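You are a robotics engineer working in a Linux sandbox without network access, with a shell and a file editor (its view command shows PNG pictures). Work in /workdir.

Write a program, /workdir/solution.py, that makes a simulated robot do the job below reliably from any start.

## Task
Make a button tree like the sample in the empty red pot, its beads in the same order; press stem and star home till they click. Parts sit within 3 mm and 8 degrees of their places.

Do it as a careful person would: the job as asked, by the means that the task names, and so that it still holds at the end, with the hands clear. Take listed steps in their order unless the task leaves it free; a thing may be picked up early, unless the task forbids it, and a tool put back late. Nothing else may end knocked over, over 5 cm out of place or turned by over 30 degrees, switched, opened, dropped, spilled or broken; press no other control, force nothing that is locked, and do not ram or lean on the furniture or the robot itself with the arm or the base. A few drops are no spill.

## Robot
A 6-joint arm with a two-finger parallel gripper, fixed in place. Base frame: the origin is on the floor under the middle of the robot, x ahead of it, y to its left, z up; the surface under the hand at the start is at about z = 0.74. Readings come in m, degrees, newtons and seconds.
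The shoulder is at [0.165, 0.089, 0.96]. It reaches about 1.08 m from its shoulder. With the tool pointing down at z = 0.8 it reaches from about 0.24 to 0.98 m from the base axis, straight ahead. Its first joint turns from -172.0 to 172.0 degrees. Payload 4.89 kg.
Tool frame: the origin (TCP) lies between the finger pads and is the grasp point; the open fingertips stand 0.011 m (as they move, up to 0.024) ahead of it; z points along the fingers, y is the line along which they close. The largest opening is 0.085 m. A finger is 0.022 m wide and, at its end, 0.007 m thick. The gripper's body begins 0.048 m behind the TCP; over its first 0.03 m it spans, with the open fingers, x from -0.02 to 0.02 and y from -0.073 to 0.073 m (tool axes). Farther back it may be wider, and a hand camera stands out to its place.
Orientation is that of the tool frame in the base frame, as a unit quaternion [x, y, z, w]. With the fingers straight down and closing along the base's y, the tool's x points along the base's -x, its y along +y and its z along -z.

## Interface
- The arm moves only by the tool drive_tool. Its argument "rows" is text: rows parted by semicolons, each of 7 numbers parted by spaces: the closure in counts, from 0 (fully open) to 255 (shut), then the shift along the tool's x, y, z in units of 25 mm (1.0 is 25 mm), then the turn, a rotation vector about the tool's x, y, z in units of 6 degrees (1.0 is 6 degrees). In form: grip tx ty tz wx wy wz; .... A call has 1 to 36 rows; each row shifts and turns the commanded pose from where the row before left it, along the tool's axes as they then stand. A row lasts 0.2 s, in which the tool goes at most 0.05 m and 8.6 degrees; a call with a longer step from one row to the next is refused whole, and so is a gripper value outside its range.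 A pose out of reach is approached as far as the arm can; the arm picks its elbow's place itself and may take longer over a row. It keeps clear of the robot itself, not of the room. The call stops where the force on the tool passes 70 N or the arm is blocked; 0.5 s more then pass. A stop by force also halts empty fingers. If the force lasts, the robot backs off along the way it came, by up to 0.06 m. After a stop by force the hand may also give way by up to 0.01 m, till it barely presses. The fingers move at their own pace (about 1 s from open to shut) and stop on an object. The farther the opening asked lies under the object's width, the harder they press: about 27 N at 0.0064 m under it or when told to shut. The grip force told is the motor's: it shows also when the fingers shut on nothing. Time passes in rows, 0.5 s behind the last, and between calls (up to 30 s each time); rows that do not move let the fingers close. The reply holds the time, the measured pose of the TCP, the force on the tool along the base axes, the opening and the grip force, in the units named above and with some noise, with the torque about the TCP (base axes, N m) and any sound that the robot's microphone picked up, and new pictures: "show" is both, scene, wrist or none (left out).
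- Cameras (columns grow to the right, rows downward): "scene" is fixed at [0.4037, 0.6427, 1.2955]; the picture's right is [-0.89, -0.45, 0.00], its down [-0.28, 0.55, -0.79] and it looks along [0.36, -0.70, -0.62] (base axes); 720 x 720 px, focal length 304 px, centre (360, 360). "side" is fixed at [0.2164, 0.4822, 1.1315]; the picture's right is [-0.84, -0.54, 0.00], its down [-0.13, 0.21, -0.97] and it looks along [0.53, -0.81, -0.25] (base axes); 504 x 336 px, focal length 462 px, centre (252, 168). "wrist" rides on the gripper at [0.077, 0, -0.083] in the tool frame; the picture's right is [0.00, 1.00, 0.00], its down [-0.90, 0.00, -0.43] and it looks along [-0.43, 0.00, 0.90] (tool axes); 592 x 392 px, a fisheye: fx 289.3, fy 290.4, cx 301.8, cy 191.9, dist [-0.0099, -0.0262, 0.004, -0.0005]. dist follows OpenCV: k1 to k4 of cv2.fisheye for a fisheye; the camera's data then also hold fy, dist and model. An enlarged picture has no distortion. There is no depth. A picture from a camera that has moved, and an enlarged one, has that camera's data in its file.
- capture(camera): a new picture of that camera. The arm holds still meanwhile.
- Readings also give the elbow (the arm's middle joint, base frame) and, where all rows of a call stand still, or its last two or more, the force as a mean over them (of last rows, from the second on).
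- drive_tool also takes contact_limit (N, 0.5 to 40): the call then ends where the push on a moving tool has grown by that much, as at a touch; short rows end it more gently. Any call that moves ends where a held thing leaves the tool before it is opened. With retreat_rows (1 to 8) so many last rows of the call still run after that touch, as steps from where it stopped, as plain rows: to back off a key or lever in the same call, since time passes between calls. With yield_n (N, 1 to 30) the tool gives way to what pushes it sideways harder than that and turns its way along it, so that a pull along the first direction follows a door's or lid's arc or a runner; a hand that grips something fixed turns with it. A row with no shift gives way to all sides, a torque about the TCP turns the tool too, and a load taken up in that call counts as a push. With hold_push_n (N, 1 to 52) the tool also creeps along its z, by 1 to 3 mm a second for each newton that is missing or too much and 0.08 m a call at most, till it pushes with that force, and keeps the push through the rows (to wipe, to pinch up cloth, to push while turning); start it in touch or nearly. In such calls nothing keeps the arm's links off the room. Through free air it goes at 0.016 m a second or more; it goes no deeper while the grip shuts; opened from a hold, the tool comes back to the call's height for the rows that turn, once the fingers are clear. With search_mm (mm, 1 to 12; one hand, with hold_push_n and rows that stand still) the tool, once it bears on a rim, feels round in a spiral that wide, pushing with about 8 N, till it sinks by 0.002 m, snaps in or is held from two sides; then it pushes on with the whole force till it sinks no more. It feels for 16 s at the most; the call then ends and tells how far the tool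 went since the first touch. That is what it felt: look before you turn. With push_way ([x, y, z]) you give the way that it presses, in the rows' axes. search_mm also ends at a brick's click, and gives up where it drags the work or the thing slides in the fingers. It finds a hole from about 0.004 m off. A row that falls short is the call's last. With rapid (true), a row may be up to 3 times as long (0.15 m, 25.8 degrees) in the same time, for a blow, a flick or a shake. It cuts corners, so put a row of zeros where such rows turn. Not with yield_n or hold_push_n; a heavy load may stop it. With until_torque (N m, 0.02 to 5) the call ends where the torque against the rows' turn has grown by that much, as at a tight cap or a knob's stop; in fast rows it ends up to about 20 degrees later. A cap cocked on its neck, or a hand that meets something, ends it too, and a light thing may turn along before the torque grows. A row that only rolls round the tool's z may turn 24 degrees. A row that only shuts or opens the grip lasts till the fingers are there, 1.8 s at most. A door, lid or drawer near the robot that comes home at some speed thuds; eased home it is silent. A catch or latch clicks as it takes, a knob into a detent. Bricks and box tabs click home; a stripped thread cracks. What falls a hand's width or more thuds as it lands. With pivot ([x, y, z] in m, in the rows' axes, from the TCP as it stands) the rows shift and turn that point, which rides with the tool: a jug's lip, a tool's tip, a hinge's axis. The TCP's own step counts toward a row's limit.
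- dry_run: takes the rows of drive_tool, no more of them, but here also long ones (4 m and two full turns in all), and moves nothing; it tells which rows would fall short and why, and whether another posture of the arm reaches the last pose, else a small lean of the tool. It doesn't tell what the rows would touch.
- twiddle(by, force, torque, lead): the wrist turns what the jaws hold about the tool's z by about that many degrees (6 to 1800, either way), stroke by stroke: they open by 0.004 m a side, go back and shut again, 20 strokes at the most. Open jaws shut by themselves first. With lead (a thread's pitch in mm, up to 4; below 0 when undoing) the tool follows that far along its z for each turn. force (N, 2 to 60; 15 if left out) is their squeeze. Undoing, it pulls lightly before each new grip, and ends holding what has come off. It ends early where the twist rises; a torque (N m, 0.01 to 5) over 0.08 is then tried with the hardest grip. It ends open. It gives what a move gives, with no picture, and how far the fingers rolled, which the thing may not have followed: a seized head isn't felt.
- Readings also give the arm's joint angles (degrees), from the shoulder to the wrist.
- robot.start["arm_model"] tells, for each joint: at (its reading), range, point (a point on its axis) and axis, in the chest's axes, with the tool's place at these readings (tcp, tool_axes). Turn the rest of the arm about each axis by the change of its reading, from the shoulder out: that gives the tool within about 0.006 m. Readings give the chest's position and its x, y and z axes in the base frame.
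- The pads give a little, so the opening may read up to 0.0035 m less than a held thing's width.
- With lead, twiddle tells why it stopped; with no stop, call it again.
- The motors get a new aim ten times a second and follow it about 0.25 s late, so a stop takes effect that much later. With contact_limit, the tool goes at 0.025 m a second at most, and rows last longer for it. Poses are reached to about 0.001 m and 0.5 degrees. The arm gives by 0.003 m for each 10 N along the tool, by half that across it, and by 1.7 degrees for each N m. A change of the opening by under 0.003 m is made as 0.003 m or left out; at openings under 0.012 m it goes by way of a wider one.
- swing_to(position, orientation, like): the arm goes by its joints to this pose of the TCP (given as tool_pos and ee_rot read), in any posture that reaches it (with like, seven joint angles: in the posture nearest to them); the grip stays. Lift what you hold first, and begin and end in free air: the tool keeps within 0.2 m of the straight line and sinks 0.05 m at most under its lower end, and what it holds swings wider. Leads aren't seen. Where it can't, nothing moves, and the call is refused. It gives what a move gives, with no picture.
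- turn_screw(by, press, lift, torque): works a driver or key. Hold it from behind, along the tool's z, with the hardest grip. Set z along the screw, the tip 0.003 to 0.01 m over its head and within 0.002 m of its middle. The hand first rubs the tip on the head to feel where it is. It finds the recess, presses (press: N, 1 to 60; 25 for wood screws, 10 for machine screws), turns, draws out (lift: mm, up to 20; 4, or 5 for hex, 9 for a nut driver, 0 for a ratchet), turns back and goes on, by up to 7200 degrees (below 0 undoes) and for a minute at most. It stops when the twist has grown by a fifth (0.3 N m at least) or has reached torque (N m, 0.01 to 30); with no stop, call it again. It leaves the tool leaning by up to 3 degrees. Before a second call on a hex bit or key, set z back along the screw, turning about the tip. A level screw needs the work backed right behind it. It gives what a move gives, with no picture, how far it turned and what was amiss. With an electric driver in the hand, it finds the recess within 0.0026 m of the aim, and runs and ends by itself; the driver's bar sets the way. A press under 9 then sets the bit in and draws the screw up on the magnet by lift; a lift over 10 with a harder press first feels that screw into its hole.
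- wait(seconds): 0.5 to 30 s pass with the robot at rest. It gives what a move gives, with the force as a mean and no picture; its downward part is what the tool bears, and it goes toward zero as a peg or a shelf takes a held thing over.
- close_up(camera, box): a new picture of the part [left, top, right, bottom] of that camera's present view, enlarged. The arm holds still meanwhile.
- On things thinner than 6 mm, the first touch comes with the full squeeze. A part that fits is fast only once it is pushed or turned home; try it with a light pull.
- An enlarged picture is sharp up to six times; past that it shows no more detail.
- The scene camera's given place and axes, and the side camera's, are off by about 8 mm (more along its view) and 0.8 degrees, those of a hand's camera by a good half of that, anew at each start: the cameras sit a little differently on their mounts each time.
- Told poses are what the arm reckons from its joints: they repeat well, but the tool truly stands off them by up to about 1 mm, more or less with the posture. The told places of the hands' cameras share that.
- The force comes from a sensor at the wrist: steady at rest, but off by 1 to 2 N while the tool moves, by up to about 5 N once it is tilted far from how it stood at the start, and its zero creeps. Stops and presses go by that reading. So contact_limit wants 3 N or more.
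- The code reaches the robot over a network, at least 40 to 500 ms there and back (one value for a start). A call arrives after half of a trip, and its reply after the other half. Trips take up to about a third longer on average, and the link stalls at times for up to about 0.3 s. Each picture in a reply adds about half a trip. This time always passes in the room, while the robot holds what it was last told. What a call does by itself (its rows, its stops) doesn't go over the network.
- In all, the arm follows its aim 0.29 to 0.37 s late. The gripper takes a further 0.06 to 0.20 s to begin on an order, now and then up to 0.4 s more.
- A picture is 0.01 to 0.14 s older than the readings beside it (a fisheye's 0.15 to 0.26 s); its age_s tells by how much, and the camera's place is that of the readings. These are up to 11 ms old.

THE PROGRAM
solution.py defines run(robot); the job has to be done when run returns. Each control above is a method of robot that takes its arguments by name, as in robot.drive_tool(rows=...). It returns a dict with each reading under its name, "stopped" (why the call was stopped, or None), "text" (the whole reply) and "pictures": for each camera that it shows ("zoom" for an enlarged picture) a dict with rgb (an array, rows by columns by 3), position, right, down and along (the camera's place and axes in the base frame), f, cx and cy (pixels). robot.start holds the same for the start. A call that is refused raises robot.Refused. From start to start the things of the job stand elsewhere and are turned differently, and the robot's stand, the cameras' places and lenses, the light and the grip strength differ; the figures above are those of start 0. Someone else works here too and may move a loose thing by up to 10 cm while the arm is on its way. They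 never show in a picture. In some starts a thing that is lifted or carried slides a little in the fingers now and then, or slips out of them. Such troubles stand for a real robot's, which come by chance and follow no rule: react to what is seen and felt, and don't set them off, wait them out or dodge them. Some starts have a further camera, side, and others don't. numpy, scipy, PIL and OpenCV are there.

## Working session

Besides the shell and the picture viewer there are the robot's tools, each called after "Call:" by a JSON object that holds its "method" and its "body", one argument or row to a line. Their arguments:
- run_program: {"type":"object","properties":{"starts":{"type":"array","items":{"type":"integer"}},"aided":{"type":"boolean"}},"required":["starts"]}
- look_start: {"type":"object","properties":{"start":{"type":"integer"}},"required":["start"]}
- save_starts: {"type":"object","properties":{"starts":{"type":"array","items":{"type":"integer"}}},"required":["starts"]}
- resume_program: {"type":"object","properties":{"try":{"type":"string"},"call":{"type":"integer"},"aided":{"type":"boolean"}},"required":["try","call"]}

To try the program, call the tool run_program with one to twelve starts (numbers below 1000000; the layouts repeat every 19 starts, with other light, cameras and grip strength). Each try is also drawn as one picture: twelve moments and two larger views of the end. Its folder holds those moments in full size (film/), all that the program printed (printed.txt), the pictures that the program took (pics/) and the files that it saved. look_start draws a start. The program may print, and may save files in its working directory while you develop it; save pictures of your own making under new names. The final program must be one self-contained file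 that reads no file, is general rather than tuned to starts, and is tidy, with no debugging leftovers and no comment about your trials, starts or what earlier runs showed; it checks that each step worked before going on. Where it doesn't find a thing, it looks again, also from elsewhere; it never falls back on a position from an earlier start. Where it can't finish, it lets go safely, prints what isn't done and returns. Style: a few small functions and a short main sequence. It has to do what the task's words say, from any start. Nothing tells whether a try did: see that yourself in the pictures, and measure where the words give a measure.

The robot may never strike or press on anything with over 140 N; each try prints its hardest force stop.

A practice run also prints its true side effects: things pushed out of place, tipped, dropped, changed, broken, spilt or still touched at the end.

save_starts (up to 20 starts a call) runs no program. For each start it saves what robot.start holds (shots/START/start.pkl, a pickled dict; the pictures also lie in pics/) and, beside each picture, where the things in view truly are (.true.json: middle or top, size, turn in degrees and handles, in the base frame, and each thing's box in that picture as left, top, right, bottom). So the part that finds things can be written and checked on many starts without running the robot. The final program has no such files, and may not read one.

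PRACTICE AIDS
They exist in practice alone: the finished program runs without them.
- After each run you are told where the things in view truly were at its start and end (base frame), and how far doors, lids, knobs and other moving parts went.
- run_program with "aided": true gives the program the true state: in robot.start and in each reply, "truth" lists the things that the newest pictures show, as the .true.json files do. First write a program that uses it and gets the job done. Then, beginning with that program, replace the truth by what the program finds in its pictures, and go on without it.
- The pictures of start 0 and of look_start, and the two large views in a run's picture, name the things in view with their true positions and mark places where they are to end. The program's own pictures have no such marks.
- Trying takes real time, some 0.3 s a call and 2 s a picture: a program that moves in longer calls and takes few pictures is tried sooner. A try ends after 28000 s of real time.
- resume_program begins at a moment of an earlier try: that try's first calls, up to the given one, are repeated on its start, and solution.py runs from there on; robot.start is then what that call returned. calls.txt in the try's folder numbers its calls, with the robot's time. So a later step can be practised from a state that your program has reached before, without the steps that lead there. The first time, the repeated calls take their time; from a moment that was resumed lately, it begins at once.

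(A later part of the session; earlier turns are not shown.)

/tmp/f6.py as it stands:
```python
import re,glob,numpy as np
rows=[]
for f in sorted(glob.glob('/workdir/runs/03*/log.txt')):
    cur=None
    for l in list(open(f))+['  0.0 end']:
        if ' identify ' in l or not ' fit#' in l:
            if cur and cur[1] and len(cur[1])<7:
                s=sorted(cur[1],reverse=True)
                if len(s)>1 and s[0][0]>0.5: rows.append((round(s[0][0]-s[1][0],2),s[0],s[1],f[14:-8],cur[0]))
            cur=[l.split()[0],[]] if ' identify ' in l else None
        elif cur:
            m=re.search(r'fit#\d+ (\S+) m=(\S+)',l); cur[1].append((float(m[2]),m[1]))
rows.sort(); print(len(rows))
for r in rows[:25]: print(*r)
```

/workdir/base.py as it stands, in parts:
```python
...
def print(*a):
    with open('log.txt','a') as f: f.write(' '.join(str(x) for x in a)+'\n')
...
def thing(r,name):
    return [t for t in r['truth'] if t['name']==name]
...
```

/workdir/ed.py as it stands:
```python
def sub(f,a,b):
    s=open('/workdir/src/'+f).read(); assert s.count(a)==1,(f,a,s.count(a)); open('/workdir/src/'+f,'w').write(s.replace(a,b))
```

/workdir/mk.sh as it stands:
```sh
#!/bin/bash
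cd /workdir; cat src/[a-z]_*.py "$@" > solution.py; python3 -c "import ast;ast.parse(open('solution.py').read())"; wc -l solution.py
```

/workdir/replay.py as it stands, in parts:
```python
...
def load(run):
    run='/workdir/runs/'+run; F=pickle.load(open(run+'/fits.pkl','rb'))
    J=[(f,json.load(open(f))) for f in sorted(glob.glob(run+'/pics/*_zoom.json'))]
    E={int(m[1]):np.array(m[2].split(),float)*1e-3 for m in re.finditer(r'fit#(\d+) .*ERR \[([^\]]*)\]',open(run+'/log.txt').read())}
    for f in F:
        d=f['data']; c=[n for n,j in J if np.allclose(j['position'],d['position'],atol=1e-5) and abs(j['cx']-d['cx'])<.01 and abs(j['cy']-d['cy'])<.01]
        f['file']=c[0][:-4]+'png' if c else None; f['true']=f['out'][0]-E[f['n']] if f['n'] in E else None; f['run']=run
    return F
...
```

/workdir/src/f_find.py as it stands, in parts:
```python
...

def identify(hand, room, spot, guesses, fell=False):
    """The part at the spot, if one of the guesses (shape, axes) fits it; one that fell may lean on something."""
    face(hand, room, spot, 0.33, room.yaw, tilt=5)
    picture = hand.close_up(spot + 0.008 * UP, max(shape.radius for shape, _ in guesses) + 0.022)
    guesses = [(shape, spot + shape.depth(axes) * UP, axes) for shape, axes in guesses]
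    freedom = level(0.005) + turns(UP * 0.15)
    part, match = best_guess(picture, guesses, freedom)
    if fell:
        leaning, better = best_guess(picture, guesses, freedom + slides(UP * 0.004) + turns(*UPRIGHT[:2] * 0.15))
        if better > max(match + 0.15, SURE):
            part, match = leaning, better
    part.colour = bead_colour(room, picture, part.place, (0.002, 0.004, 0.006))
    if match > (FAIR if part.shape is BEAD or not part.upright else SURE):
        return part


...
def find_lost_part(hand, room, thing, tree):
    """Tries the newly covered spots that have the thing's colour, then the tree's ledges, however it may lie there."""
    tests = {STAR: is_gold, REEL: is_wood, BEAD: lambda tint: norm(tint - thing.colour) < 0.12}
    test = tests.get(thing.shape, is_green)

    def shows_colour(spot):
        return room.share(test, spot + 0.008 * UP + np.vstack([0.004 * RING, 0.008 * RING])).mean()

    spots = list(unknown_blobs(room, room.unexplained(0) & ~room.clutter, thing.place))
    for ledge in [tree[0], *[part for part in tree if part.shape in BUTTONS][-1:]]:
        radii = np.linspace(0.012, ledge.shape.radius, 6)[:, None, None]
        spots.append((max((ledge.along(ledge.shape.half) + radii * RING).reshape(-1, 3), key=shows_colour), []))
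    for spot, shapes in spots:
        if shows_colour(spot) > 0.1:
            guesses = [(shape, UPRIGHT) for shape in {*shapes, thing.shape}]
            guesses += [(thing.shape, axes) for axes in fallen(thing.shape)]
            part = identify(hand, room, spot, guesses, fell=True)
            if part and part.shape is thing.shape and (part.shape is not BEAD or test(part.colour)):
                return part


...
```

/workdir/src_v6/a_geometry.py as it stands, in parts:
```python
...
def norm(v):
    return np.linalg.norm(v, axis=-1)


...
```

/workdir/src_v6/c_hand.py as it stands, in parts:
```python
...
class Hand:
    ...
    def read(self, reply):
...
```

View /tmp/m.png

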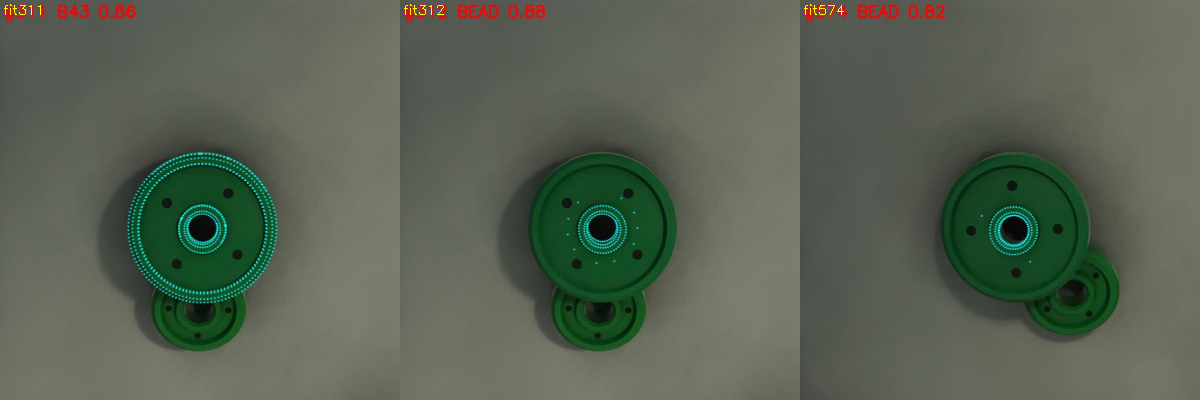

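```bash
cd /workdir && python3 - <<'E'
from ed import sub
sub('f_find.py','''def identify(hand, room, spot, guesses, fell=False):
    """The part at the spot, if one of the guesses (shape, axes) fits it; one that fell may lean on something."""
''','''def identify(hand, room, spot, guesses, lost=None):
    """The part at the spot, if one of the guesses (shape, axes) fits it; the `lost` shape may lean on something."""
''')
sub('f_find.py','''    if fell:
''','''    if guesses := [guess for guess in guesses if guess[0] is lost]:
''')
sub('f_find.py','guesses, fell=True)','guesses, lost=thing.shape)')
E
sed -i "s/if ' identify ' in l or not ' fit#' in l:/if ' go ' in l and cur and not cur[1]: continue\n        if ' identify ' in l or not ' fit#' in l:/" /tmp/f6.py; python3 /tmp/f6.py
```

```text
581
0.13 (0.74, 'B29') (0.61, 'BEAD') 032_start100 146.7
0.13 (0.74, 'B29') (0.61, 'BEAD') 039_start0 126.5
0.13 (0.75, 'B29') (0.62, 'BEAD') 035_start216 87.3
0.13 (0.78, 'B29') (0.65, 'BEAD') 034_start209 139.4
0.14 (0.71, 'B29') (0.57, 'BEAD') 035_start221 148.3
0.14 (0.74, 'B29') (0.6, 'BEAD') 030_start7 96.0
0.14 (0.74, 'B29') (0.6, 'BEAD') 035_start222 126.0
0.14 (0.75, 'B29') (0.61, 'BEAD') 032_start101 126.1
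0.14 (0.75, 'B29') (0.61, 'BEAD') 035_start220 110.2
0.14 (0.76, 'B29') (0.62, 'BEAD') 031_start101 130.4
0.14 (0.77, 'B29') (0.63, 'BEAD') 034_start205 132.4
0.14 (0.78, 'B29') (0.64, 'BEAD') 035_start215 119.1
0.15 (0.73, 'B29') (0.58, 'BEAD') 031_start7 95.3
0.15 (0.75, 'B29') (0.6, 'BEAD') 030_start6 128.5
0.15 (0.75, 'B29') (0.6, 'BEAD') 034_start203 110.6
0.15 (0.75, 'B29') (0.6, 'BEAD') 035_start214 129.3
0.15 (0.76, 'B29') (0.61, 'BEAD') 032_start104 117.6
0.15 (0.78, 'B29') (0.63, 'BEAD') 032_start102 84.0
0.15 (0.78, 'B29') (0.63, 'BEAD') 034_start201 114.0
0.15 (0.78, 'B29') (0.63, 'BEAD') 039_start5 137.1
0.15 (0.8, 'B29') (0.65, 'BEAD') 035_start218 113.4
0.16 (0.72, 'B29') (0.56, 'BEAD') 032_start7 92.2
0.16 (0.72, 'B29') (0.56, 'BEAD') 035_start223 126.1
0.16 (0.75, 'B29') (0.59, 'BEAD') 031_start100 152.5
0.16 (0.75, 'B29') (0.59, 'BEAD') 034_start207 153.7
```

```bash
cd /workdir && cat > /tmp/f7.py <<'E'
import re,glob,pickle,numpy as np
A=[];C=[]
for f in sorted(glob.glob('/workdir/runs/03*/fits.pkl')):
    F=pickle.load(open(f,'rb')) or []
    for g in F:
        fr=np.array(g['freedom'],float)
        if fr.shape==(3,6) and abs(fr[0,0]-0.005)<1e-9 and g['shape'] in('B29','B36') and g['out'][2]>0.65:
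            v=np.array(g['data']['position'])-g['out'][0]; A.append((round(np.degrees(np.arccos(v[2]/np.linalg.norm(v)))),f[14:-9]))
    for m in re.finditer(r'-> bead \[([^\]]*)\]',open(f[:-8]+'log.txt').read()): C.append(np.array(m[1].split(),float))
A.sort(); print(len(A),A[:8],A[-3:])
C=np.array(C); print(len(C)); u,c=np.unique(np.round(C[:,:2]/0.1).astype(int),axis=0,return_counts=True); print([(tuple(map(int,a)),int(b)) for a,b in zip(u,c)])
E
python3 /tmp/f7.py
```

```text
123 [(20, '030_start1'), (20, '030_start1'), (20, '030_start1'), (20, '030_start1'), (20, '030_start11'), (20, '030_start11'), (20, '030_start11'), (20, '030_start11')] [(31, '039_start2'), (41, '034_start200'), (41, '034_start200')]
276
[((1, 2), 55), ((1, 6), 1), ((3, 3), 56), ((5, 2), 53), ((7, 2), 12), ((7, 3), 45), ((8, 1), 54)]
```

```bash
cd /workdir && ./mk.sh && cp solution.py v/solution_040.py && diff v/solution_037.py solution.py; awk 'length>120' solution.py | wc -l; python3 -m pyflakes solution.py 2>&1 | head
```

```text
1387 solution.py
830,831c830,831
< def identify(hand, room, spot, guesses):
<     """The part at the spot, if one of the guesses (shape, axes) fits it."""
---
> def identify(hand, room, spot, guesses, lost=None):
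>     """The part at the spot, if one of the guesses (shape, axes) fits it; the `lost` shape may lean on something."""
835c835,840
<     part, match = best_guess(picture, guesses, level(0.005) + turns(UP * 0.15))
---
>     freedom = level(0.005) + turns(UP * 0.15)
>     part, match = best_guess(picture, guesses, freedom)
>     if guesses := [guess for guess in guesses if guess[0] is lost]:
>         leaning, better = best_guess(picture, guesses, freedom + slides(UP * 0.004) + turns(*UPRIGHT[:2] * 0.15))
>         if better > max(match + 0.15, SURE):
>             part, match = leaning, better
876c881,882
<             part = identify(hand, room, spot, guesses + [(thing.shape, axes) for axes in fallen(thing.shape)])
---
>             guesses += [(thing.shape, axes) for axes in fallen(thing.shape)]
>             part = identify(hand, room, spot, guesses, lost=thing.shape)
0
python3.13: No module named pyflakes
```

Call:
{"method": "run_program", "body": {
  "starts": [400,401,402,403,404,405,406,407,408,409,410,411]
}}

```text
start 400: the program ran to its end; ended at 771 s after 320 calls; force stops 0; side effects: none; picture: runs/040_start400/film.png
truly, at the start (base frame, m): empty tree pot middle [0.732, -0.165, 0.763], turned -7.0 degrees; trunk reel middle [0.588, -0.263, 0.753], turned -18.0 degrees; largest tree button middle [0.46, -0.406, 0.745], turned 73.0 degrees; barrel bead middle [0.87, -0.046, 0.748], turned -58.0 degrees; large tree button middle [0.555, -0.363, 0.745], turned -177.0 degrees; barrel bead middle [0.479, -0.022, 0.748], turned 52.0 degrees; medium tree button middle [0.92, -0.442, 0.745], turned 102.0 degrees; barrel bead middle [0.792, -0.257, 0.748], turned -67.0 degrees; small tree button middle [0.506, -0.115,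 0.744], turned -180.0 degrees; barrel bead middle [0.918, -0.145, 0.748], turned -51.0 degrees; smallest tree button middle [0.593, -0.199, 0.744], turned 113.0 degrees; barrel bead middle [0.723, -0.275, 0.748], turned -85.0 degrees; tree stem middle [0.824, -0.365, 0.839], turned -119.0 degrees; tree star middle [0.779, -0.34, 0.786], turned -119.0 degrees; large turntable middle [0.66, 0.118, 0.757], turned -65.0 degrees; long spacer middle [0.6, 0.247, 0.762], turned -90.0 degrees
truly, at the end (base frame, m): empty tree pot middle [0.732, -0.165, 0.763], turned -7.0 degrees; trunk reel middle [0.732, -0.166, 0.799], turned -27.0 degrees; largest tree button middle [0.732, -0.166, 0.816], turned 99.0 degrees; barrel bead middle [0.732, -0.165, 0.829], turned -65.0 degrees; large tree button middle [0.732, -0.165, 0.841], turned -175.0 degrees; barrel bead middle [0.733, -0.165, 0.853], turned 54.0 degrees; medium tree button middle [0.732, -0.166, 0.866], turned 172.0 degrees; barrel bead middle [0.732, -0.166, 0.878], turned -87.0 degrees; small tree button middle [0.732, -0.165, 0.891], turned -180.0 degrees; barrel bead middle [0.732, -0.166, 0.903], turned -51.0 degrees; smallest tree button middle [0.732, -0.165, 0.916], turned 117.0 degrees; barrel bead middle [0.733, -0.166, 0.928], turned -57.0 degrees; tree stem middle [0.732, -0.166, 0.855], turned -72.0 degrees; tree star middle [0.732, -0.166, 0.958], turned -180.0 degrees
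The tree is done.

start 401: the program ran to its end; ended at 759 s after 316 calls; force stops 0; side effects: none; picture: runs/040_start401/film.png
truly, at the start (base frame, m): empty tree pot middle [0.825, -0.311, 0.763], turned 112.0 degrees; trunk reel middle [0.713, -0.087, 0.753], turned -24.0 degrees; largest tree button middle [0.888, -0.047, 0.745], turned 69.0 degrees; barrel bead middle [0.88, -0.188, 0.748], turned -22.0 degrees; large tree button middle [0.497, -0.404, 0.745], turned -73.0 degrees; barrel bead middle [0.661, -0.345, 0.748], turned -23.0 degrees; medium tree button middle [0.576, -0.24, 0.745], turned 103.0 degrees; barrel bead middle [0.839, -0.201, 0.748], turned -143.0 degrees; small tree button middle [0.702, -0.192, 0.744], turned 15.0 degrees; barrel bead middle [0.482, -0.198, 0.748], turned -34.0 degrees; smallest tree button middle [0.652, -0.532, 0.744], turned -26.0 degrees; barrel bead middle [0.782, -0.162, 0.748], turned 46.0 degrees; tree stem middle [0.809, -0.459, 0.839], turned -104.0 degrees; tree star middle [0.758, -0.447, 0.786], turned -104.0 degrees; long spacer middle [0.6, 0.197, 0.762], turned -90.0 degrees; short spacer middle [0.6, 0.256, 0.748], turned -90.0 degrees
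truly, at the end (base frame, m): empty tree pot middle [0.825, -0.311, 0.763], turned 112.0 degrees; trunk reel middle [0.826, -0.311, 0.799], turned -12.0 degrees; largest tree button middle [0.826, -0.311, 0.816], turned 53.0 degrees; barrel bead middle [0.826, -0.311, 0.829], turned -38.0 degrees; large tree button middle [0.826, -0.311, 0.841], turned -68.0 degrees; barrel bead middle [0.825, -0.312, 0.854], turned -17.0 degrees; medium tree button middle [0.826, -0.312, 0.866], turned 102.0 degrees; barrel bead middle [0.826, -0.312, 0.878], turned -161.0 degrees; small tree button middle [0.826, -0.312, 0.891], turned 18.0 degrees; barrel bead middle [0.826, -0.312, 0.903], turned -36.0 degrees; smallest tree button middle [0.826, -0.312, 0.916], turned 63.0 degrees; barrel bead middle [0.826, -0.312, 0.928], turned 43.0 degrees; tree stem middle [0.826, -0.312, 0.855], turned -35.0 degrees; tree star middle [0.826, -0.313, 0.958], turned 0.0 degrees
The tree is done.

start 402: the program ran to its end; ended at 773 s after 318 calls; force stops 0; side effects: none; picture: runs/040_start402/film.png
truly, at the start (base frame, m): empty tree pot middle [0.439, -0.058, 0.763], turned 116.0 degrees; trunk reel middle [0.862, -0.042, 0.753], turned -17.0 degrees; largest tree button middle [0.81, -0.352, 0.745], turned -46.0 degrees; barrel bead middle [0.739, -0.247, 0.748], turned 100.0 degrees; large tree button middle [0.681, -0.135, 0.745], turned -29.0 degrees; barrel bead middle [0.524, -0.415, 0.748], turned 72.0 degrees; medium tree button middle [0.865, -0.117, 0.745], turned -30.0 degrees; barrel bead middle [0.635, -0.203, 0.748], turned -125.0 degrees; small tree button middle [0.561, -0.366, 0.744], turned 77.0 degrees; barrel bead middle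 [0.533, -0.105, 0.748], turned 50.0 degrees; smallest tree button middle [0.69, -0.447, 0.744], turned 35.0 degrees; barrel bead middle [0.611, -0.073, 0.748], turned 64.0 degrees; tree stem middle [0.687, -0.324, 0.839], turned -64.0 degrees; tree star middle [0.64, -0.347, 0.786], turned -64.0 degrees
truly, at the end (base frame, m): empty tree pot middle [0.439, -0.058, 0.763], turned 116.0 degrees; trunk reel middle [0.44, -0.058, 0.799], turned -15.0 degrees; largest tree button middle [0.439, -0.058, 0.816], turned -47.0 degrees; barrel bead middle [0.44, -0.058, 0.829], turned 95.0 degrees; large tree button middle [0.439, -0.058, 0.841], turned -29.0 degrees; barrel bead middle [0.439, -0.058, 0.853], turned 30.0 degrees; medium tree button middle [0.44, -0.058, 0.866], turned -30.0 degrees; barrel bead middle [0.439, -0.058, 0.878], turned -118.0 degrees; small tree button middle [0.439, -0.058, 0.891], turned 78.0 degrees; barrel bead middle [0.44, -0.058, 0.903], turned 30.0 degrees; smallest tree button middle [0.44, -0.058, 0.916], turned 153.0 degrees; barrel bead middle [0.439, -0.058, 0.928], turned 63.0 degrees; tree stem middle [0.439, -0.058, 0.855], turned -65.0 degrees; tree star middle [0.439, -0.058, 0.958], turned 0.0 degrees
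The tree is done.

start 403: the program ran to its end; ended at 858 s after 322 calls; force stops 0; side effects: none; picture: runs/040_start403/film.png
truly, at the start (base frame, m): empty tree pot middle [0.634, -0.036, 0.763], turned -30.0 degrees; trunk reel middle [0.795, -0.175, 0.753], turned 132.0 degrees; largest tree button middle [0.4, -0.123, 0.745], turned -119.0 degrees; barrel bead middle [0.64, 0.054, 0.748], turned 76.0 degrees; large tree button middle [0.493, 0.045, 0.745], turned 34.0 degrees; barrel bead middle [0.693, -0.128, 0.748], turned 80.0 degrees; medium tree button middle [0.772, -0.006, 0.745], turned 94.0 degrees; barrel bead middle [0.51, -0.044, 0.748], turned 152.0 degrees; small tree button middle [0.726, -0.189, 0.744], turned -58.0 degrees; barrel bead middle [0.832, 0.022, 0.748], turned 22.0 degrees; smallest tree button middle [0.888, -0.352, 0.744], turned 24.0 degrees; barrel bead middle [0.846, 0.096, 0.748], turned -7.0 degrees; tree stem middle [0.732, -0.26, 0.839], turned -78.0 degrees; tree star middle [0.681, -0.27, 0.786], turned -78.0 degrees; large turntable middle [0.61, 0.218, 0.757], turned -65.0 degrees; stem holder middle [0.706, -0.265, 0.757], turned -78.0 degrees
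truly, at the end (base frame, m): empty tree pot middle [0.634, -0.036, 0.763], turned -30.0 degrees; trunk reel middle [0.634, -0.037, 0.799], turned 140.0 degrees; largest tree button middle [0.634, -0.036, 0.816], turned -115.0 degrees; barrel bead middle [0.634, -0.036, 0.829], turned 30.0 degrees; large tree button middle [0.634, -0.037, 0.841], turned 36.0 degrees; barrel bead middle [0.634, -0.036, 0.853], turned 81.0 degrees; medium tree button middle [0.634, -0.036, 0.866], turned 103.0 degrees; barrel bead middle [0.634, -0.036, 0.878], turned 155.0 degrees; small tree button middle [0.634, -0.036, 0.891], turned 0.0 degrees; barrel bead middle [0.634, -0.036, 0.903], turned 21.0 degrees; smallest tree button middle [0.634, -0.036, 0.916], turned 102.0 degrees; barrel bead middle [0.634, -0.037, 0.928], turned -4.0 degrees; tree stem middle [0.634, -0.036, 0.855], turned -48.0 degrees; tree star middle [0.634, -0.037, 0.958], turned 0.0 degrees
The tree is done.

start 404: the program ran to its end; ended at 843 s after 341 calls; force stops 0; side effects: none; picture: runs/040_start404/film.png
truly, at the start (base frame, m): empty tree pot middle [0.804, -0.139, 0.763], turned -11.0 degrees; trunk reel middle [0.602, -0.156, 0.753], turned 129.0 degrees; largest tree button middle [0.46, -0.359, 0.745], turned 19.0 degrees; barrel bead middle [0.527, -0.102, 0.748], turned -7.0 degrees; large tree button middle [0.56, -0.322, 0.745], turned -170.0 degrees; barrel bead middle [0.647, -0.533, 0.748], turned -120.0 degrees; medium tree button middle [0.71, -0.27, 0.745], turned -125.0 degrees; barrel bead middle [0.796, -0.323, 0.748], turned -36.0 degrees; small tree button middle [0.369, -0.343, 0.744], turned -71.0 degrees; barrel bead middle [0.514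, -0.198, 0.748], turned -52.0 degrees; smallest tree button middle [0.69, -0.483, 0.744], turned -92.0 degrees; barrel bead middle [0.63, -0.322, 0.748], turned -132.0 degrees; tree stem middle [0.816, -0.445, 0.839], turned -107.0 degrees; tree star middle [0.766, -0.429, 0.786], turned -107.0 degrees; large turntable middle [0.61, 0.018, 0.757], turned -65.0 degrees; long spacer middle [0.55, 0.147, 0.762], turned -90.0 degrees
truly, at the end (base frame, m): empty tree pot middle [0.804, -0.139, 0.763], turned -11.0 degrees; trunk reel middle [0.804, -0.14, 0.799], turned 147.0 degrees; largest tree button middle [0.804, -0.139, 0.816], turned 33.0 degrees; barrel bead middle [0.804, -0.139, 0.829], turned 21.0 degrees; large tree button middle [0.804, -0.14, 0.841], turned -163.0 degrees; barrel bead middle [0.804, -0.14, 0.853], turned -66.0 degrees; medium tree button middle [0.804, -0.14, 0.866], turned -118.0 degrees; barrel bead middle [0.804, -0.14, 0.878], turned -40.0 degrees; small tree button middle [0.804, -0.14, 0.891], turned -61.0 degrees; barrel bead middle [0.804, -0.14, 0.903], turned -42.0 degrees; smallest tree button middle [0.804, -0.14, 0.916], turned -82.0 degrees; barrel bead middle [0.804, -0.14, 0.928], turned -132.0 degrees; tree stem middle [0.804, -0.14, 0.855], turned -107.0 degrees; tree star middle [0.804, -0.14, 0.958], turned 180.0 degrees; long spacer middle [0.55, 0.147, 0.762], turned -90.0 degrees; large turntable middle [0.61, 0.018, 0.757], turned -65.0 degrees
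Once more: the reel is not where it was.
The tree is done.

start 405: the program ran to its end; ended at 808 s after 344 calls; force stops 0; side effects: none; picture: runs/040_start405/film.png
truly, at the start (base frame, m): empty tree pot middle [0.691, -0.168, 0.763], turned 13.0 degrees; trunk reel middle [0.501, -0.257, 0.753], turned -16.0 degrees; largest tree button middle [0.373, -0.396, 0.745], turned 164.0 degrees; barrel bead middle [0.814, -0.103, 0.748], turned -10.0 degrees; large tree button middle [0.771, -0.284, 0.745], turned 177.0 degrees; barrel bead middle [0.67, -0.056, 0.748], turned -147.0 degrees; medium tree button middle [0.847, -0.335, 0.745], turned -152.0 degrees; barrel bead middle [0.554, -0.079, 0.748], turned 149.0 degrees; small tree button middle [0.627, -0.294, 0.744], turned 65.0 degrees; barrel bead middle [0.524, -0.176, 0.748], turned 10.0 degrees; smallest tree button middle [0.444, -0.255, 0.744], turned 151.0 degrees; barrel bead middle [0.614, -0.348, 0.748], turned 68.0 degrees; tree stem middle [0.704, -0.449, 0.839], turned -111.0 degrees; tree star middle [0.656, -0.43, 0.786], turned -111.0 degrees
truly, at the end (base frame, m): empty tree pot middle [0.599, -0.201, 0.763], turned 15.0 degrees; trunk reel middle [0.6, -0.201, 0.799], turned -18.0 degrees; largest tree button middle [0.599, -0.201, 0.816], turned 163.0 degrees; barrel bead middle [0.599, -0.201, 0.829], turned -18.0 degrees; large tree button middle [0.6, -0.202, 0.841], turned 173.0 degrees; barrel bead middle [0.6, -0.201, 0.853], turned -144.0 degrees; medium tree button middle [0.6, -0.201, 0.866], turned -152.0 degrees; barrel bead middle [0.6, -0.201, 0.878], turned 149.0 degrees; small tree button middle [0.6, -0.201, 0.891], turned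 -3.0 degrees; barrel bead middle [0.6, -0.201, 0.903], turned 9.0 degrees; smallest tree button middle [0.6, -0.201, 0.916], turned 151.0 degrees; barrel bead middle [0.6, -0.202, 0.928], turned 79.0 degrees; tree stem middle [0.6, -0.202, 0.855], turned -61.0 degrees; tree star middle [0.6, -0.202, 0.958], turned 180.0 degrees
The tree is done.

start 406: the program ran to its end; ended at 1061 s after 388 calls; force stops 0; side effects: none; picture: runs/040_start406/film.png
truly, at the start (base frame, m): empty tree pot middle [0.801, -0.179, 0.763], turned -87.0 degrees; trunk reel middle [0.904, -0.092, 0.753], turned -116.0 degrees; largest tree button middle [0.816, -0.313, 0.745], turned 6.0 degrees; barrel bead middle [0.748, -0.017, 0.748], turned -111.0 degrees; large tree button middle [0.658, -0.222, 0.745], turned -179.0 degrees; barrel bead middle [0.576, -0.12, 0.748], turned 43.0 degrees; medium tree button middle [0.544, -0.306, 0.745], turned 86.0 degrees; barrel bead middle [0.732, -0.098, 0.748], turned 147.0 degrees; small tree button middle [0.939, -0.245, 0.744], turned 2.0 degrees; barrel bead middle [0.873, -0.041, 0.748], turned 79.0 degrees; smallest tree button middle [0.799, -0.056, 0.744], turned 89.0 degrees; barrel bead middle [0.881, -0.181, 0.748], turned -80.0 degrees; tree stem middle [0.762, -0.424, 0.839], turned -116.0 degrees; tree star middle [0.716, -0.4, 0.786], turned -116.0 degrees; stem holder middle [0.739, -0.412, 0.757], turned -116.0 degrees
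truly, at the end (base frame, m): empty tree pot middle [0.801, -0.179, 0.763], turned -87.0 degrees; trunk reel middle [0.8, -0.179, 0.799], turned -128.0 degrees; largest tree button middle [0.8, -0.179, 0.816], turned 9.0 degrees; barrel bead middle [0.8, -0.179, 0.829], turned -114.0 degrees; large tree button middle [0.8, -0.179, 0.841], turned 28.0 degrees; barrel bead middle [0.8, -0.179, 0.853], turned 37.0 degrees; medium tree button middle [0.801, -0.179, 0.866], turned 86.0 degrees; barrel bead middle [0.801, -0.179, 0.878], turned 146.0 degrees; small tree button middle [0.801, -0.179, 0.891], turned -39.0 degrees; barrel bead middle [0.801, -0.179, 0.903], turned 65.0 degrees; smallest tree button middle [0.801, -0.179, 0.916], turned 90.0 degrees; barrel bead middle [0.801, -0.179, 0.928], turned -120.0 degrees; tree stem middle [0.801, -0.179, 0.855], turned -36.0 degrees; tree star middle [0.801, -0.179, 0.958], turned 180.0 degrees
Once more: the button slipped out.
Once more: the button slipped out.
The tree is done.

start 407: the program ran to its end; ended at 792 s after 344 calls; force stops 0; side effects: none; picture: runs/040_start407/film.png
truly, at the start (base frame, m): empty tree pot middle [0.831, -0.002, 0.763], turned -127.0 degrees; trunk reel middle [0.699, -0.049, 0.753], turned 177.0 degrees; largest tree button middle [0.432, -0.216, 0.745], turned 166.0 degrees; barrel bead middle [0.593, 0.011, 0.748], turned -174.0 degrees; large tree button middle [0.564, -0.192, 0.745], turned -43.0 degrees; barrel bead middle [0.554, 0.059, 0.748], turned -104.0 degrees; medium tree button middle [0.564, -0.094, 0.745], turned 167.0 degrees; barrel bead middle [0.649, -0.131, 0.748], turned 86.0 degrees; small tree button middle [0.903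, -0.34, 0.744], turned -92.0 degrees; barrel bead middle [0.646, -0.084, 0.748], turned -12.0 degrees; smallest tree button middle [0.67, -0.302, 0.744], turned -128.0 degrees; barrel bead middle [0.68, 0.078, 0.748], turned 39.0 degrees; tree stem middle [0.846, -0.174, 0.839], turned -108.0 degrees; tree star middle [0.796, -0.157, 0.786], turned -108.0 degrees; large turntable middle [0.66, 0.218, 0.757], turned -65.0 degrees; long spacer middle [0.6, 0.347, 0.762], turned -90.0 degrees
truly, at the end (base frame, m): empty tree pot middle [0.831, -0.002, 0.763], turned -127.0 degrees; trunk reel middle [0.831, -0.002, 0.799], turned 177.0 degrees; largest tree button middle [0.831, -0.001, 0.816], turned -7.0 degrees; barrel bead middle [0.831, -0.001, 0.829], turned 168.0 degrees; large tree button middle [0.831, -0.001, 0.841], turned -43.0 degrees; barrel bead middle [0.831, -0.001, 0.853], turned -93.0 degrees; medium tree button middle [0.831, -0.001, 0.866], turned 168.0 degrees; barrel bead middle [0.831, -0.001, 0.878], turned 143.0 degrees; small tree button middle [0.831, -0.002, 0.891], turned -13.0 degrees; barrel bead middle [0.831, -0.001, 0.903], turned -14.0 degrees; smallest tree button middle [0.831, -0.001, 0.916], turned -67.0 degrees; barrel bead middle [0.831, -0.001, 0.928], turned 60.0 degrees; tree stem middle [0.831, -0.001, 0.855], turned -109.0 degrees; tree star middle [0.831, -0.001, 0.958], turned 180.0 degrees
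Once more: the reel is not where it was.
The tree is done.

start 408: the program ran to its end; ended at 797 s after 340 calls; force stops 0; side effects: none; picture: runs/040_start408/film.png
truly, at the start (base frame, m): empty tree pot middle [0.483, -0.135, 0.763], turned -106.0 degrees; trunk reel middle [0.871, -0.032, 0.753], turned -85.0 degrees; largest tree button middle [0.733, -0.192, 0.745], turned 161.0 degrees; barrel bead middle [0.557, -0.274, 0.748], turned -44.0 degrees; large tree button middle [0.646, -0.37, 0.745], turned -18.0 degrees; barrel bead middle [0.855, -0.095, 0.748], turned 33.0 degrees; medium tree button middle [0.619, -0.118, 0.745], turned -43.0 degrees; barrel bead middle [0.912, -0.364, 0.748], turned 46.0 degrees; small tree button middle [0.773, -0.08, 0.744], turned 156.0 degrees; barrel bead middle [0.809, -0.166, 0.748], turned 162.0 degrees; smallest tree button middle [0.605, -0.298, 0.744], turned 1.0 degrees; barrel bead middle [0.573, -0.445, 0.748], turned -71.0 degrees; tree stem middle [0.822, -0.477, 0.839], turned -91.0 degrees; tree star middle [0.77, -0.476, 0.786], turned -91.0 degrees; long spacer middle [0.6, 0.197, 0.762], turned -90.0 degrees; large turntable middle [0.66, 0.068, 0.757], turned -65.0 degrees
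truly, at the end (base frame, m): empty tree pot middle [0.431, -0.22, 0.763], turned -109.0 degrees; trunk reel middle [0.431, -0.22, 0.799], turned -104.0 degrees; largest tree button middle [0.431, -0.22, 0.816], turned 157.0 degrees; barrel bead middle [0.431, -0.22, 0.829], turned -32.0 degrees; large tree button middle [0.431, -0.22, 0.841], turned -22.0 degrees; barrel bead middle [0.431, -0.22, 0.853], turned 39.0 degrees; medium tree button middle [0.431, -0.22, 0.866], turned -39.0 degrees; barrel bead middle [0.431, -0.22, 0.878], turned 18.0 degrees; small tree button middle [0.431, -0.22, 0.891], turned 157.0 degrees; barrel bead middle [0.431, -0.22, 0.903], turned 162.0 degrees; smallest tree button middle [0.431, -0.22, 0.916], turned 0.0 degrees; barrel bead middle [0.431, -0.221, 0.928], turned -71.0 degrees; tree stem middle [0.431, -0.22, 0.855], turned -20.0 degrees; tree star middle [0.43, -0.221, 0.958], turned 0.0 degrees
The tree is done.

start 409: the program ran to its end; ended at 786 s after 322 calls; force stops 0; side effects: none; picture: runs/040_start409/film.png
truly, at the start (base frame, m): empty tree pot middle [0.839, -0.208, 0.763], turned 5.0 degrees; trunk reel middle [0.807, -0.079, 0.753], turned -35.0 degrees; largest tree button middle [0.737, -0.278, 0.745], turned -107.0 degrees; barrel bead middle [0.521, -0.147, 0.748], turned 155.0 degrees; large tree button middle [0.622, -0.273, 0.745], turned 73.0 degrees; barrel bead middle [0.76, -0.011, 0.748], turned -108.0 degrees; medium tree button middle [0.659, -0.045, 0.745], turned -172.0 degrees; barrel bead middle [0.675, -0.121, 0.748], turned 152.0 degrees; small tree button middle [0.596, -0.389, 0.744], turned 158.0 degrees; barrel bead middle [0.564, -0.205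, 0.748], turned -58.0 degrees; smallest tree button middle [0.962, -0.409, 0.744], turned -96.0 degrees; barrel bead middle [0.965, -0.108, 0.748], turned -44.0 degrees; tree stem middle [0.749, -0.4, 0.839], turned -86.0 degrees; tree star middle [0.698, -0.403, 0.786], turned -86.0 degrees
truly, at the end (base frame, m): empty tree pot middle [0.839, -0.208, 0.763], turned 5.0 degrees; trunk reel middle [0.839, -0.207, 0.799], turned -45.0 degrees; largest tree button middle [0.839, -0.208, 0.816], turned -108.0 degrees; barrel bead middle [0.839, -0.208, 0.829], turned 165.0 degrees; large tree button middle [0.839, -0.208, 0.841], turned 70.0 degrees; barrel bead middle [0.839, -0.208, 0.853], turned -111.0 degrees; medium tree button middle [0.839, -0.207, 0.866], turned -172.0 degrees; barrel bead middle [0.839, -0.207, 0.878], turned 155.0 degrees; small tree button middle [0.839, -0.207, 0.891], turned 159.0 degrees; barrel bead middle [0.84, -0.208, 0.903], turned -59.0 degrees; smallest tree button middle [0.839, -0.208, 0.916], turned -60.0 degrees; barrel bead middle [0.84, -0.208, 0.928], turned -57.0 degrees; tree stem middle [0.839, -0.208, 0.855], turned -37.0 degrees; tree star middle [0.839, -0.208, 0.958], turned 0.0 degrees
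The tree is done.

start 410: the program ran to its end; ended at 748 s after 320 calls; force stops 0; side effects: none; picture: runs/040_start410/film.png
truly, at the start (base frame, m): empty tree pot middle [0.641, -0.039, 0.763], turned 135.0 degrees; trunk reel middle [0.754, -0.196, 0.753], turned -61.0 degrees; largest tree button middle [0.543, -0.227, 0.745], turned -175.0 degrees; barrel bead middle [0.665, 0.097, 0.748], turned -160.0 degrees; large tree button middle [0.424, -0.254, 0.745], turned 179.0 degrees; barrel bead middle [0.785, 0.001, 0.748], turned -51.0 degrees; medium tree button middle [0.77, 0.071, 0.745], turned -132.0 degrees; barrel bead middle [0.437, -0.001, 0.748], turned -164.0 degrees; small tree button middle [0.557, -0.315, 0.744], turned -24.0 degrees; barrel bead middle [0.771, -0.073, 0.748], turned 5.0 degrees; smallest tree button middle [0.834, -0.179, 0.744], turned -131.0 degrees; barrel bead middle [0.511, -0.012, 0.748], turned -146.0 degrees; tree stem middle [0.765, -0.279, 0.839], turned -101.0 degrees; tree star middle [0.714, -0.268, 0.786], turned -101.0 degrees; large turntable middle [0.61, 0.218, 0.757], turned -65.0 degrees; long spacer middle [0.55, 0.347, 0.762], turned -90.0 degrees
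truly, at the end (base frame, m): empty tree pot middle [0.641, -0.039, 0.763], turned 135.0 degrees; trunk reel middle [0.641, -0.039, 0.799], turned -69.0 degrees; largest tree button middle [0.641, -0.039, 0.816], turned -171.0 degrees; barrel bead middle [0.641, -0.039, 0.829], turned -150.0 degrees; large tree button middle [0.641, -0.039, 0.841], turned 180.0 degrees; barrel bead middle [0.641, -0.039, 0.853], turned -37.0 degrees; medium tree button middle [0.641, -0.039, 0.866], turned -128.0 degrees; barrel bead middle [0.641, -0.039, 0.878], turned -159.0 degrees; small tree button middle [0.642, -0.039, 0.891], turned 18.0 degrees; barrel bead middle [0.641, -0.04, 0.903], turned -4.0 degrees; smallest tree button middle [0.641, -0.039, 0.916], turned -131.0 degrees; barrel bead middle [0.642, -0.039, 0.928], turned -143.0 degrees; tree stem middle [0.641, -0.039, 0.855], turned -50.0 degrees; tree star middle [0.642, -0.039, 0.958], turned 180.0 degrees
The tree is done.

start 411: the program ran to its end; ended at 744 s after 322 calls; force stops 0; side effects: none; picture: runs/040_start411/film.png
truly, at the start (base frame, m): empty tree pot middle [0.732, -0.177, 0.763], turned 98.0 degrees; trunk reel middle [0.835, -0.229, 0.753], turned -13.0 degrees; largest tree button middle [0.776, -0.002, 0.745], turned -57.0 degrees; barrel bead middle [0.642, -0.168, 0.748], turned -140.0 degrees; large tree button middle [0.404, -0.267, 0.745], turned -82.0 degrees; barrel bead middle [0.53, -0.138, 0.748], turned 35.0 degrees; medium tree button middle [0.762, -0.415, 0.745], turned 174.0 degrees; barrel bead middle [0.703, -0.066, 0.748], turned -177.0 degrees; small tree button middle [0.529, -0.247, 0.744], turned -115.0 degrees; barrel bead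 middle [0.611, -0.247, 0.748], turned -25.0 degrees; smallest tree button middle [0.424, -0.389, 0.744], turned 1.0 degrees; barrel bead middle [0.576, -0.09, 0.748], turned -74.0 degrees; tree stem middle [0.753, -0.291, 0.839], turned -53.0 degrees; tree star middle [0.712, -0.322, 0.786], turned -53.0 degrees; large turntable middle [0.61, 0.118, 0.757], turned -65.0 degrees
truly, at the end (base frame, m): empty tree pot middle [0.732, -0.177, 0.763], turned 98.0 degrees; trunk reel middle [0.732, -0.177, 0.799], turned -51.0 degrees; largest tree button middle [0.732, -0.177, 0.816], turned -36.0 degrees; barrel bead middle [0.732, -0.177, 0.829], turned -150.0 degrees; large tree button middle [0.731, -0.177, 0.841], turned -83.0 degrees; barrel bead middle [0.732, -0.177, 0.853], turned 43.0 degrees; medium tree button middle [0.731, -0.177, 0.866], turned -107.0 degrees; barrel bead middle [0.731, -0.178, 0.878], turned 179.0 degrees; small tree button middle [0.731, -0.178, 0.891], turned -117.0 degrees; barrel bead middle [0.732, -0.177, 0.903], turned -22.0 degrees; smallest tree button middle [0.732, -0.178, 0.916], turned 0.0 degrees; barrel bead middle [0.732, -0.178, 0.928], turned -76.0 degrees; tree stem middle [0.732, -0.177, 0.855], turned -50.0 degrees; tree star middle [0.732, -0.178, 0.958], turned 0.0 degrees
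The tree is done.
```

```bash
cd /workdir && python3 - <<'E'
import json,glob,cv2,numpy as np
tiles=[]
for s in range(400,412):
    J=[(f,json.load(open(f))) for f in sorted(glob.glob(f'runs/040_start{s}/pics/*_zoom.json'))]
    side=[f for f,j in J if j['along'][2]>-0.36]
    pair=[]
    for f in (side[0],side[-1]):
        im=cv2.imread(f[:-4]+'png'); h,w=im.shape[:2]; pair.append(cv2.resize(im[:,int(w*.3):int(w*.7)],(130,325),interpolation=cv2.INTER_AREA))
    t=np.hstack(pair+[np.zeros((325,8,3),np.uint8)]); cv2.putText(t,f'{s} sample|built',(3,16),0,0.55,(0,255,255),2); tiles.append(t)
cv2.imwrite('/tmp/pairs.png',np.vstack([np.hstack(tiles[:6]),np.hstack(tiles[6:])]))
E
```

```text
(no output)
```

View /tmp/pairs.png

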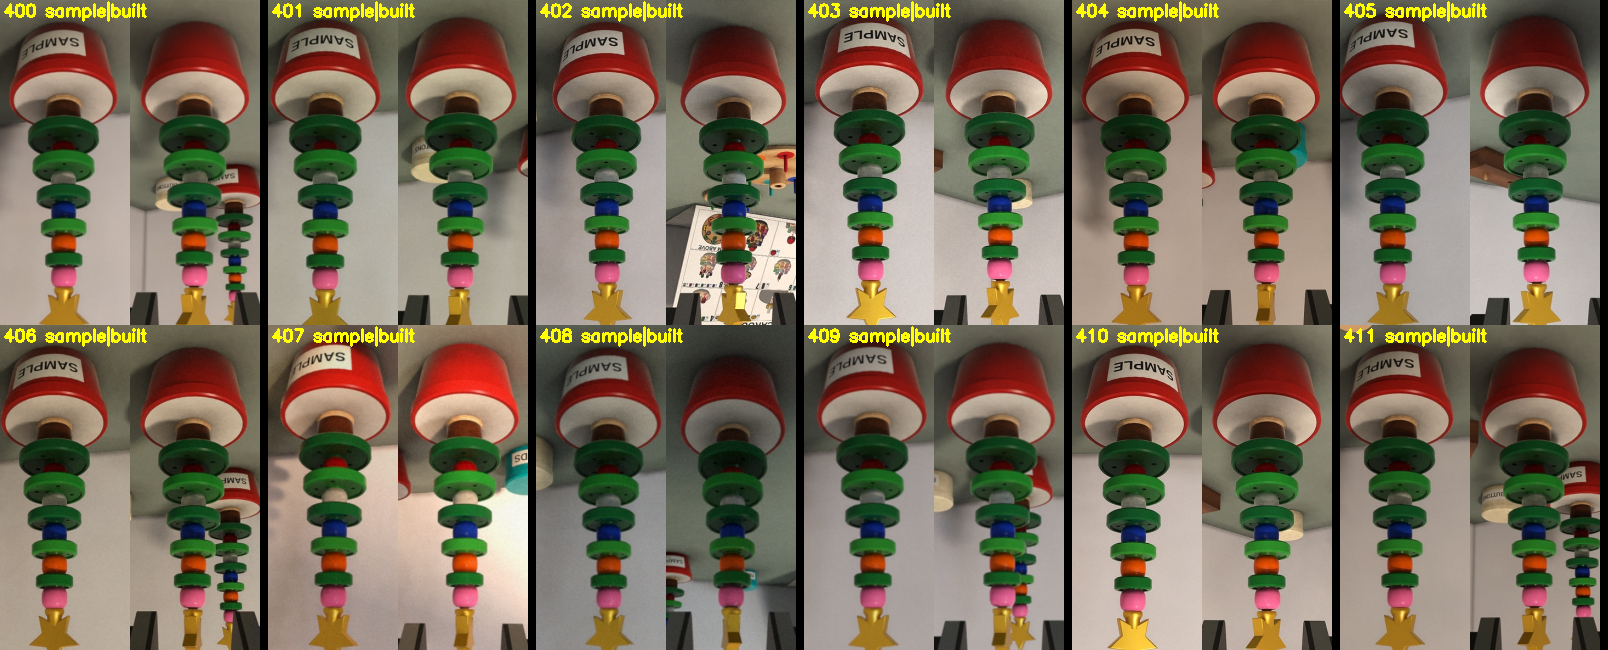

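View /workdir/runs/040_start405/film.png

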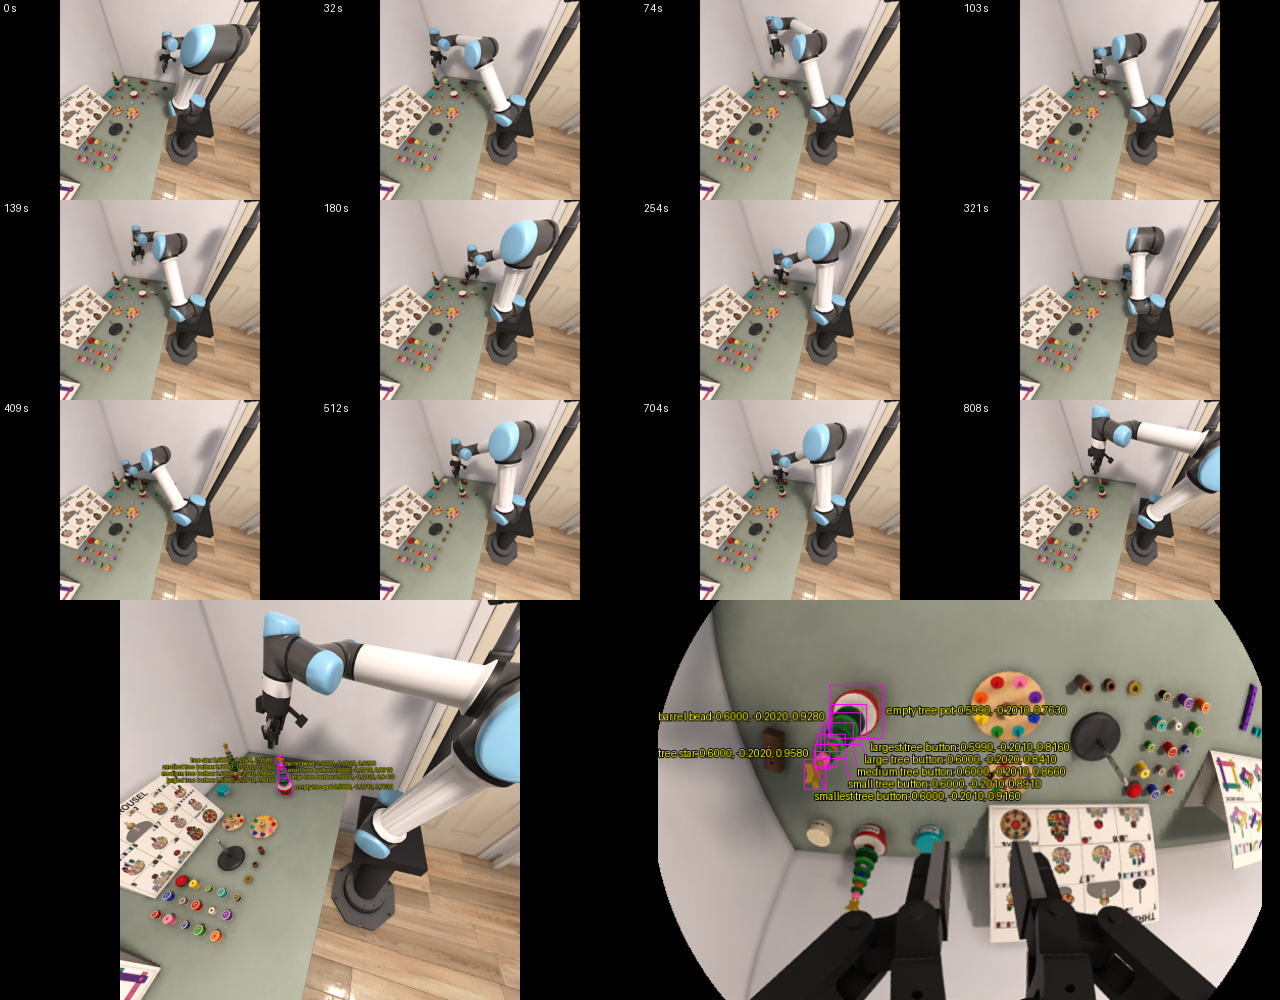

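```bash
cd /workdir && ls shots/0/pics start0 start0/pics; python3 - <<'E'
import json,glob
for f in glob.glob('shots/0/pics/*wrist*.true.json'):
    j=json.load(open(f))
    for t in (j if isinstance(j,list) else j.get('things',j)):
        if any(k in t['name'] for k in('star','pot','sample','stem')): print(t)
E
python3 - <<'E'
import json,glob,collections
keys=collections.Counter(); names=collections.Counter()
for f in glob.glob('/workdir/shots/*/pics/*.true.json'):
    j=json.load(open(f))
    for t in (j if isinstance(j,list) else j.get('things',j)): keys.update(t.keys()); names[t['name']]+=1
print(keys); print(names)
E
```

```text
shots/0/pics:
000_scene.json
000_scene.png
000_scene.true.json
000_side.json
000_side.png
000_side.true.json
000_wrist.json
000_wrist.png
000_wrist.true.json

start0:
pics

start0/pics:
000_scene.json
000_scene.png
000_side.json
000_side.png
000_wrist.json
000_wrist.png
{'name': 'empty tree pot', 'centre': [0.458, -0.27, 0.763], 'size': [0.089, 0.089, 0.046], 'yaw': -95.0, 'tilt': 0, 'foot_top_z': [0.74, 0.786], 'box': [327, 33, 410, 117]}
{'name': 'tree stem', 'centre': [0.721, -0.377, 0.839], 'size': [0.008, 0.008, 0.186], 'yaw': -54.0, 'tilt': 0, 'foot_top_z': [0.746, 0.932], 'box': [264, 258, 284, 347]}
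{'name': 'tree star', 'centre': [0.678, -0.408, 0.786], 'size': [0.038, 0.014, 0.041], 'yaw': -54.0, 'tilt': 0, 'foot_top_z': [0.766, 0.807], 'box': [241, 233, 266, 257]}
{'name': 'stem holder', 'centre': [0.699, -0.392, 0.757], 'size': [0.048, 0.1, 0.035], 'yaw': -54.0, 'tilt': 0, 'foot_top_z': [0.74, 0.775], 'box': [233, 208, 302, 275]}
Counter({'name': 3603, 'centre': 3603, 'size': 3603, 'yaw': 3603, 'tilt': 3603, 'foot_top_z': 3603, 'box': 3322})
Counter({'barrel bead': 1185, 'empty tree pot': 237, 'trunk reel': 237, 'largest tree button': 237, 'large tree button': 237, 'medium tree button': 237, 'small tree button': 237, 'smallest tree button': 237, 'tree stem': 237, 'tree star': 237, 'large turntable': 84, 'long spacer': 75, 'stem holder': 69, 'short spacer': 39, 'small turntable': 9, 'sample button tree': 9})
```

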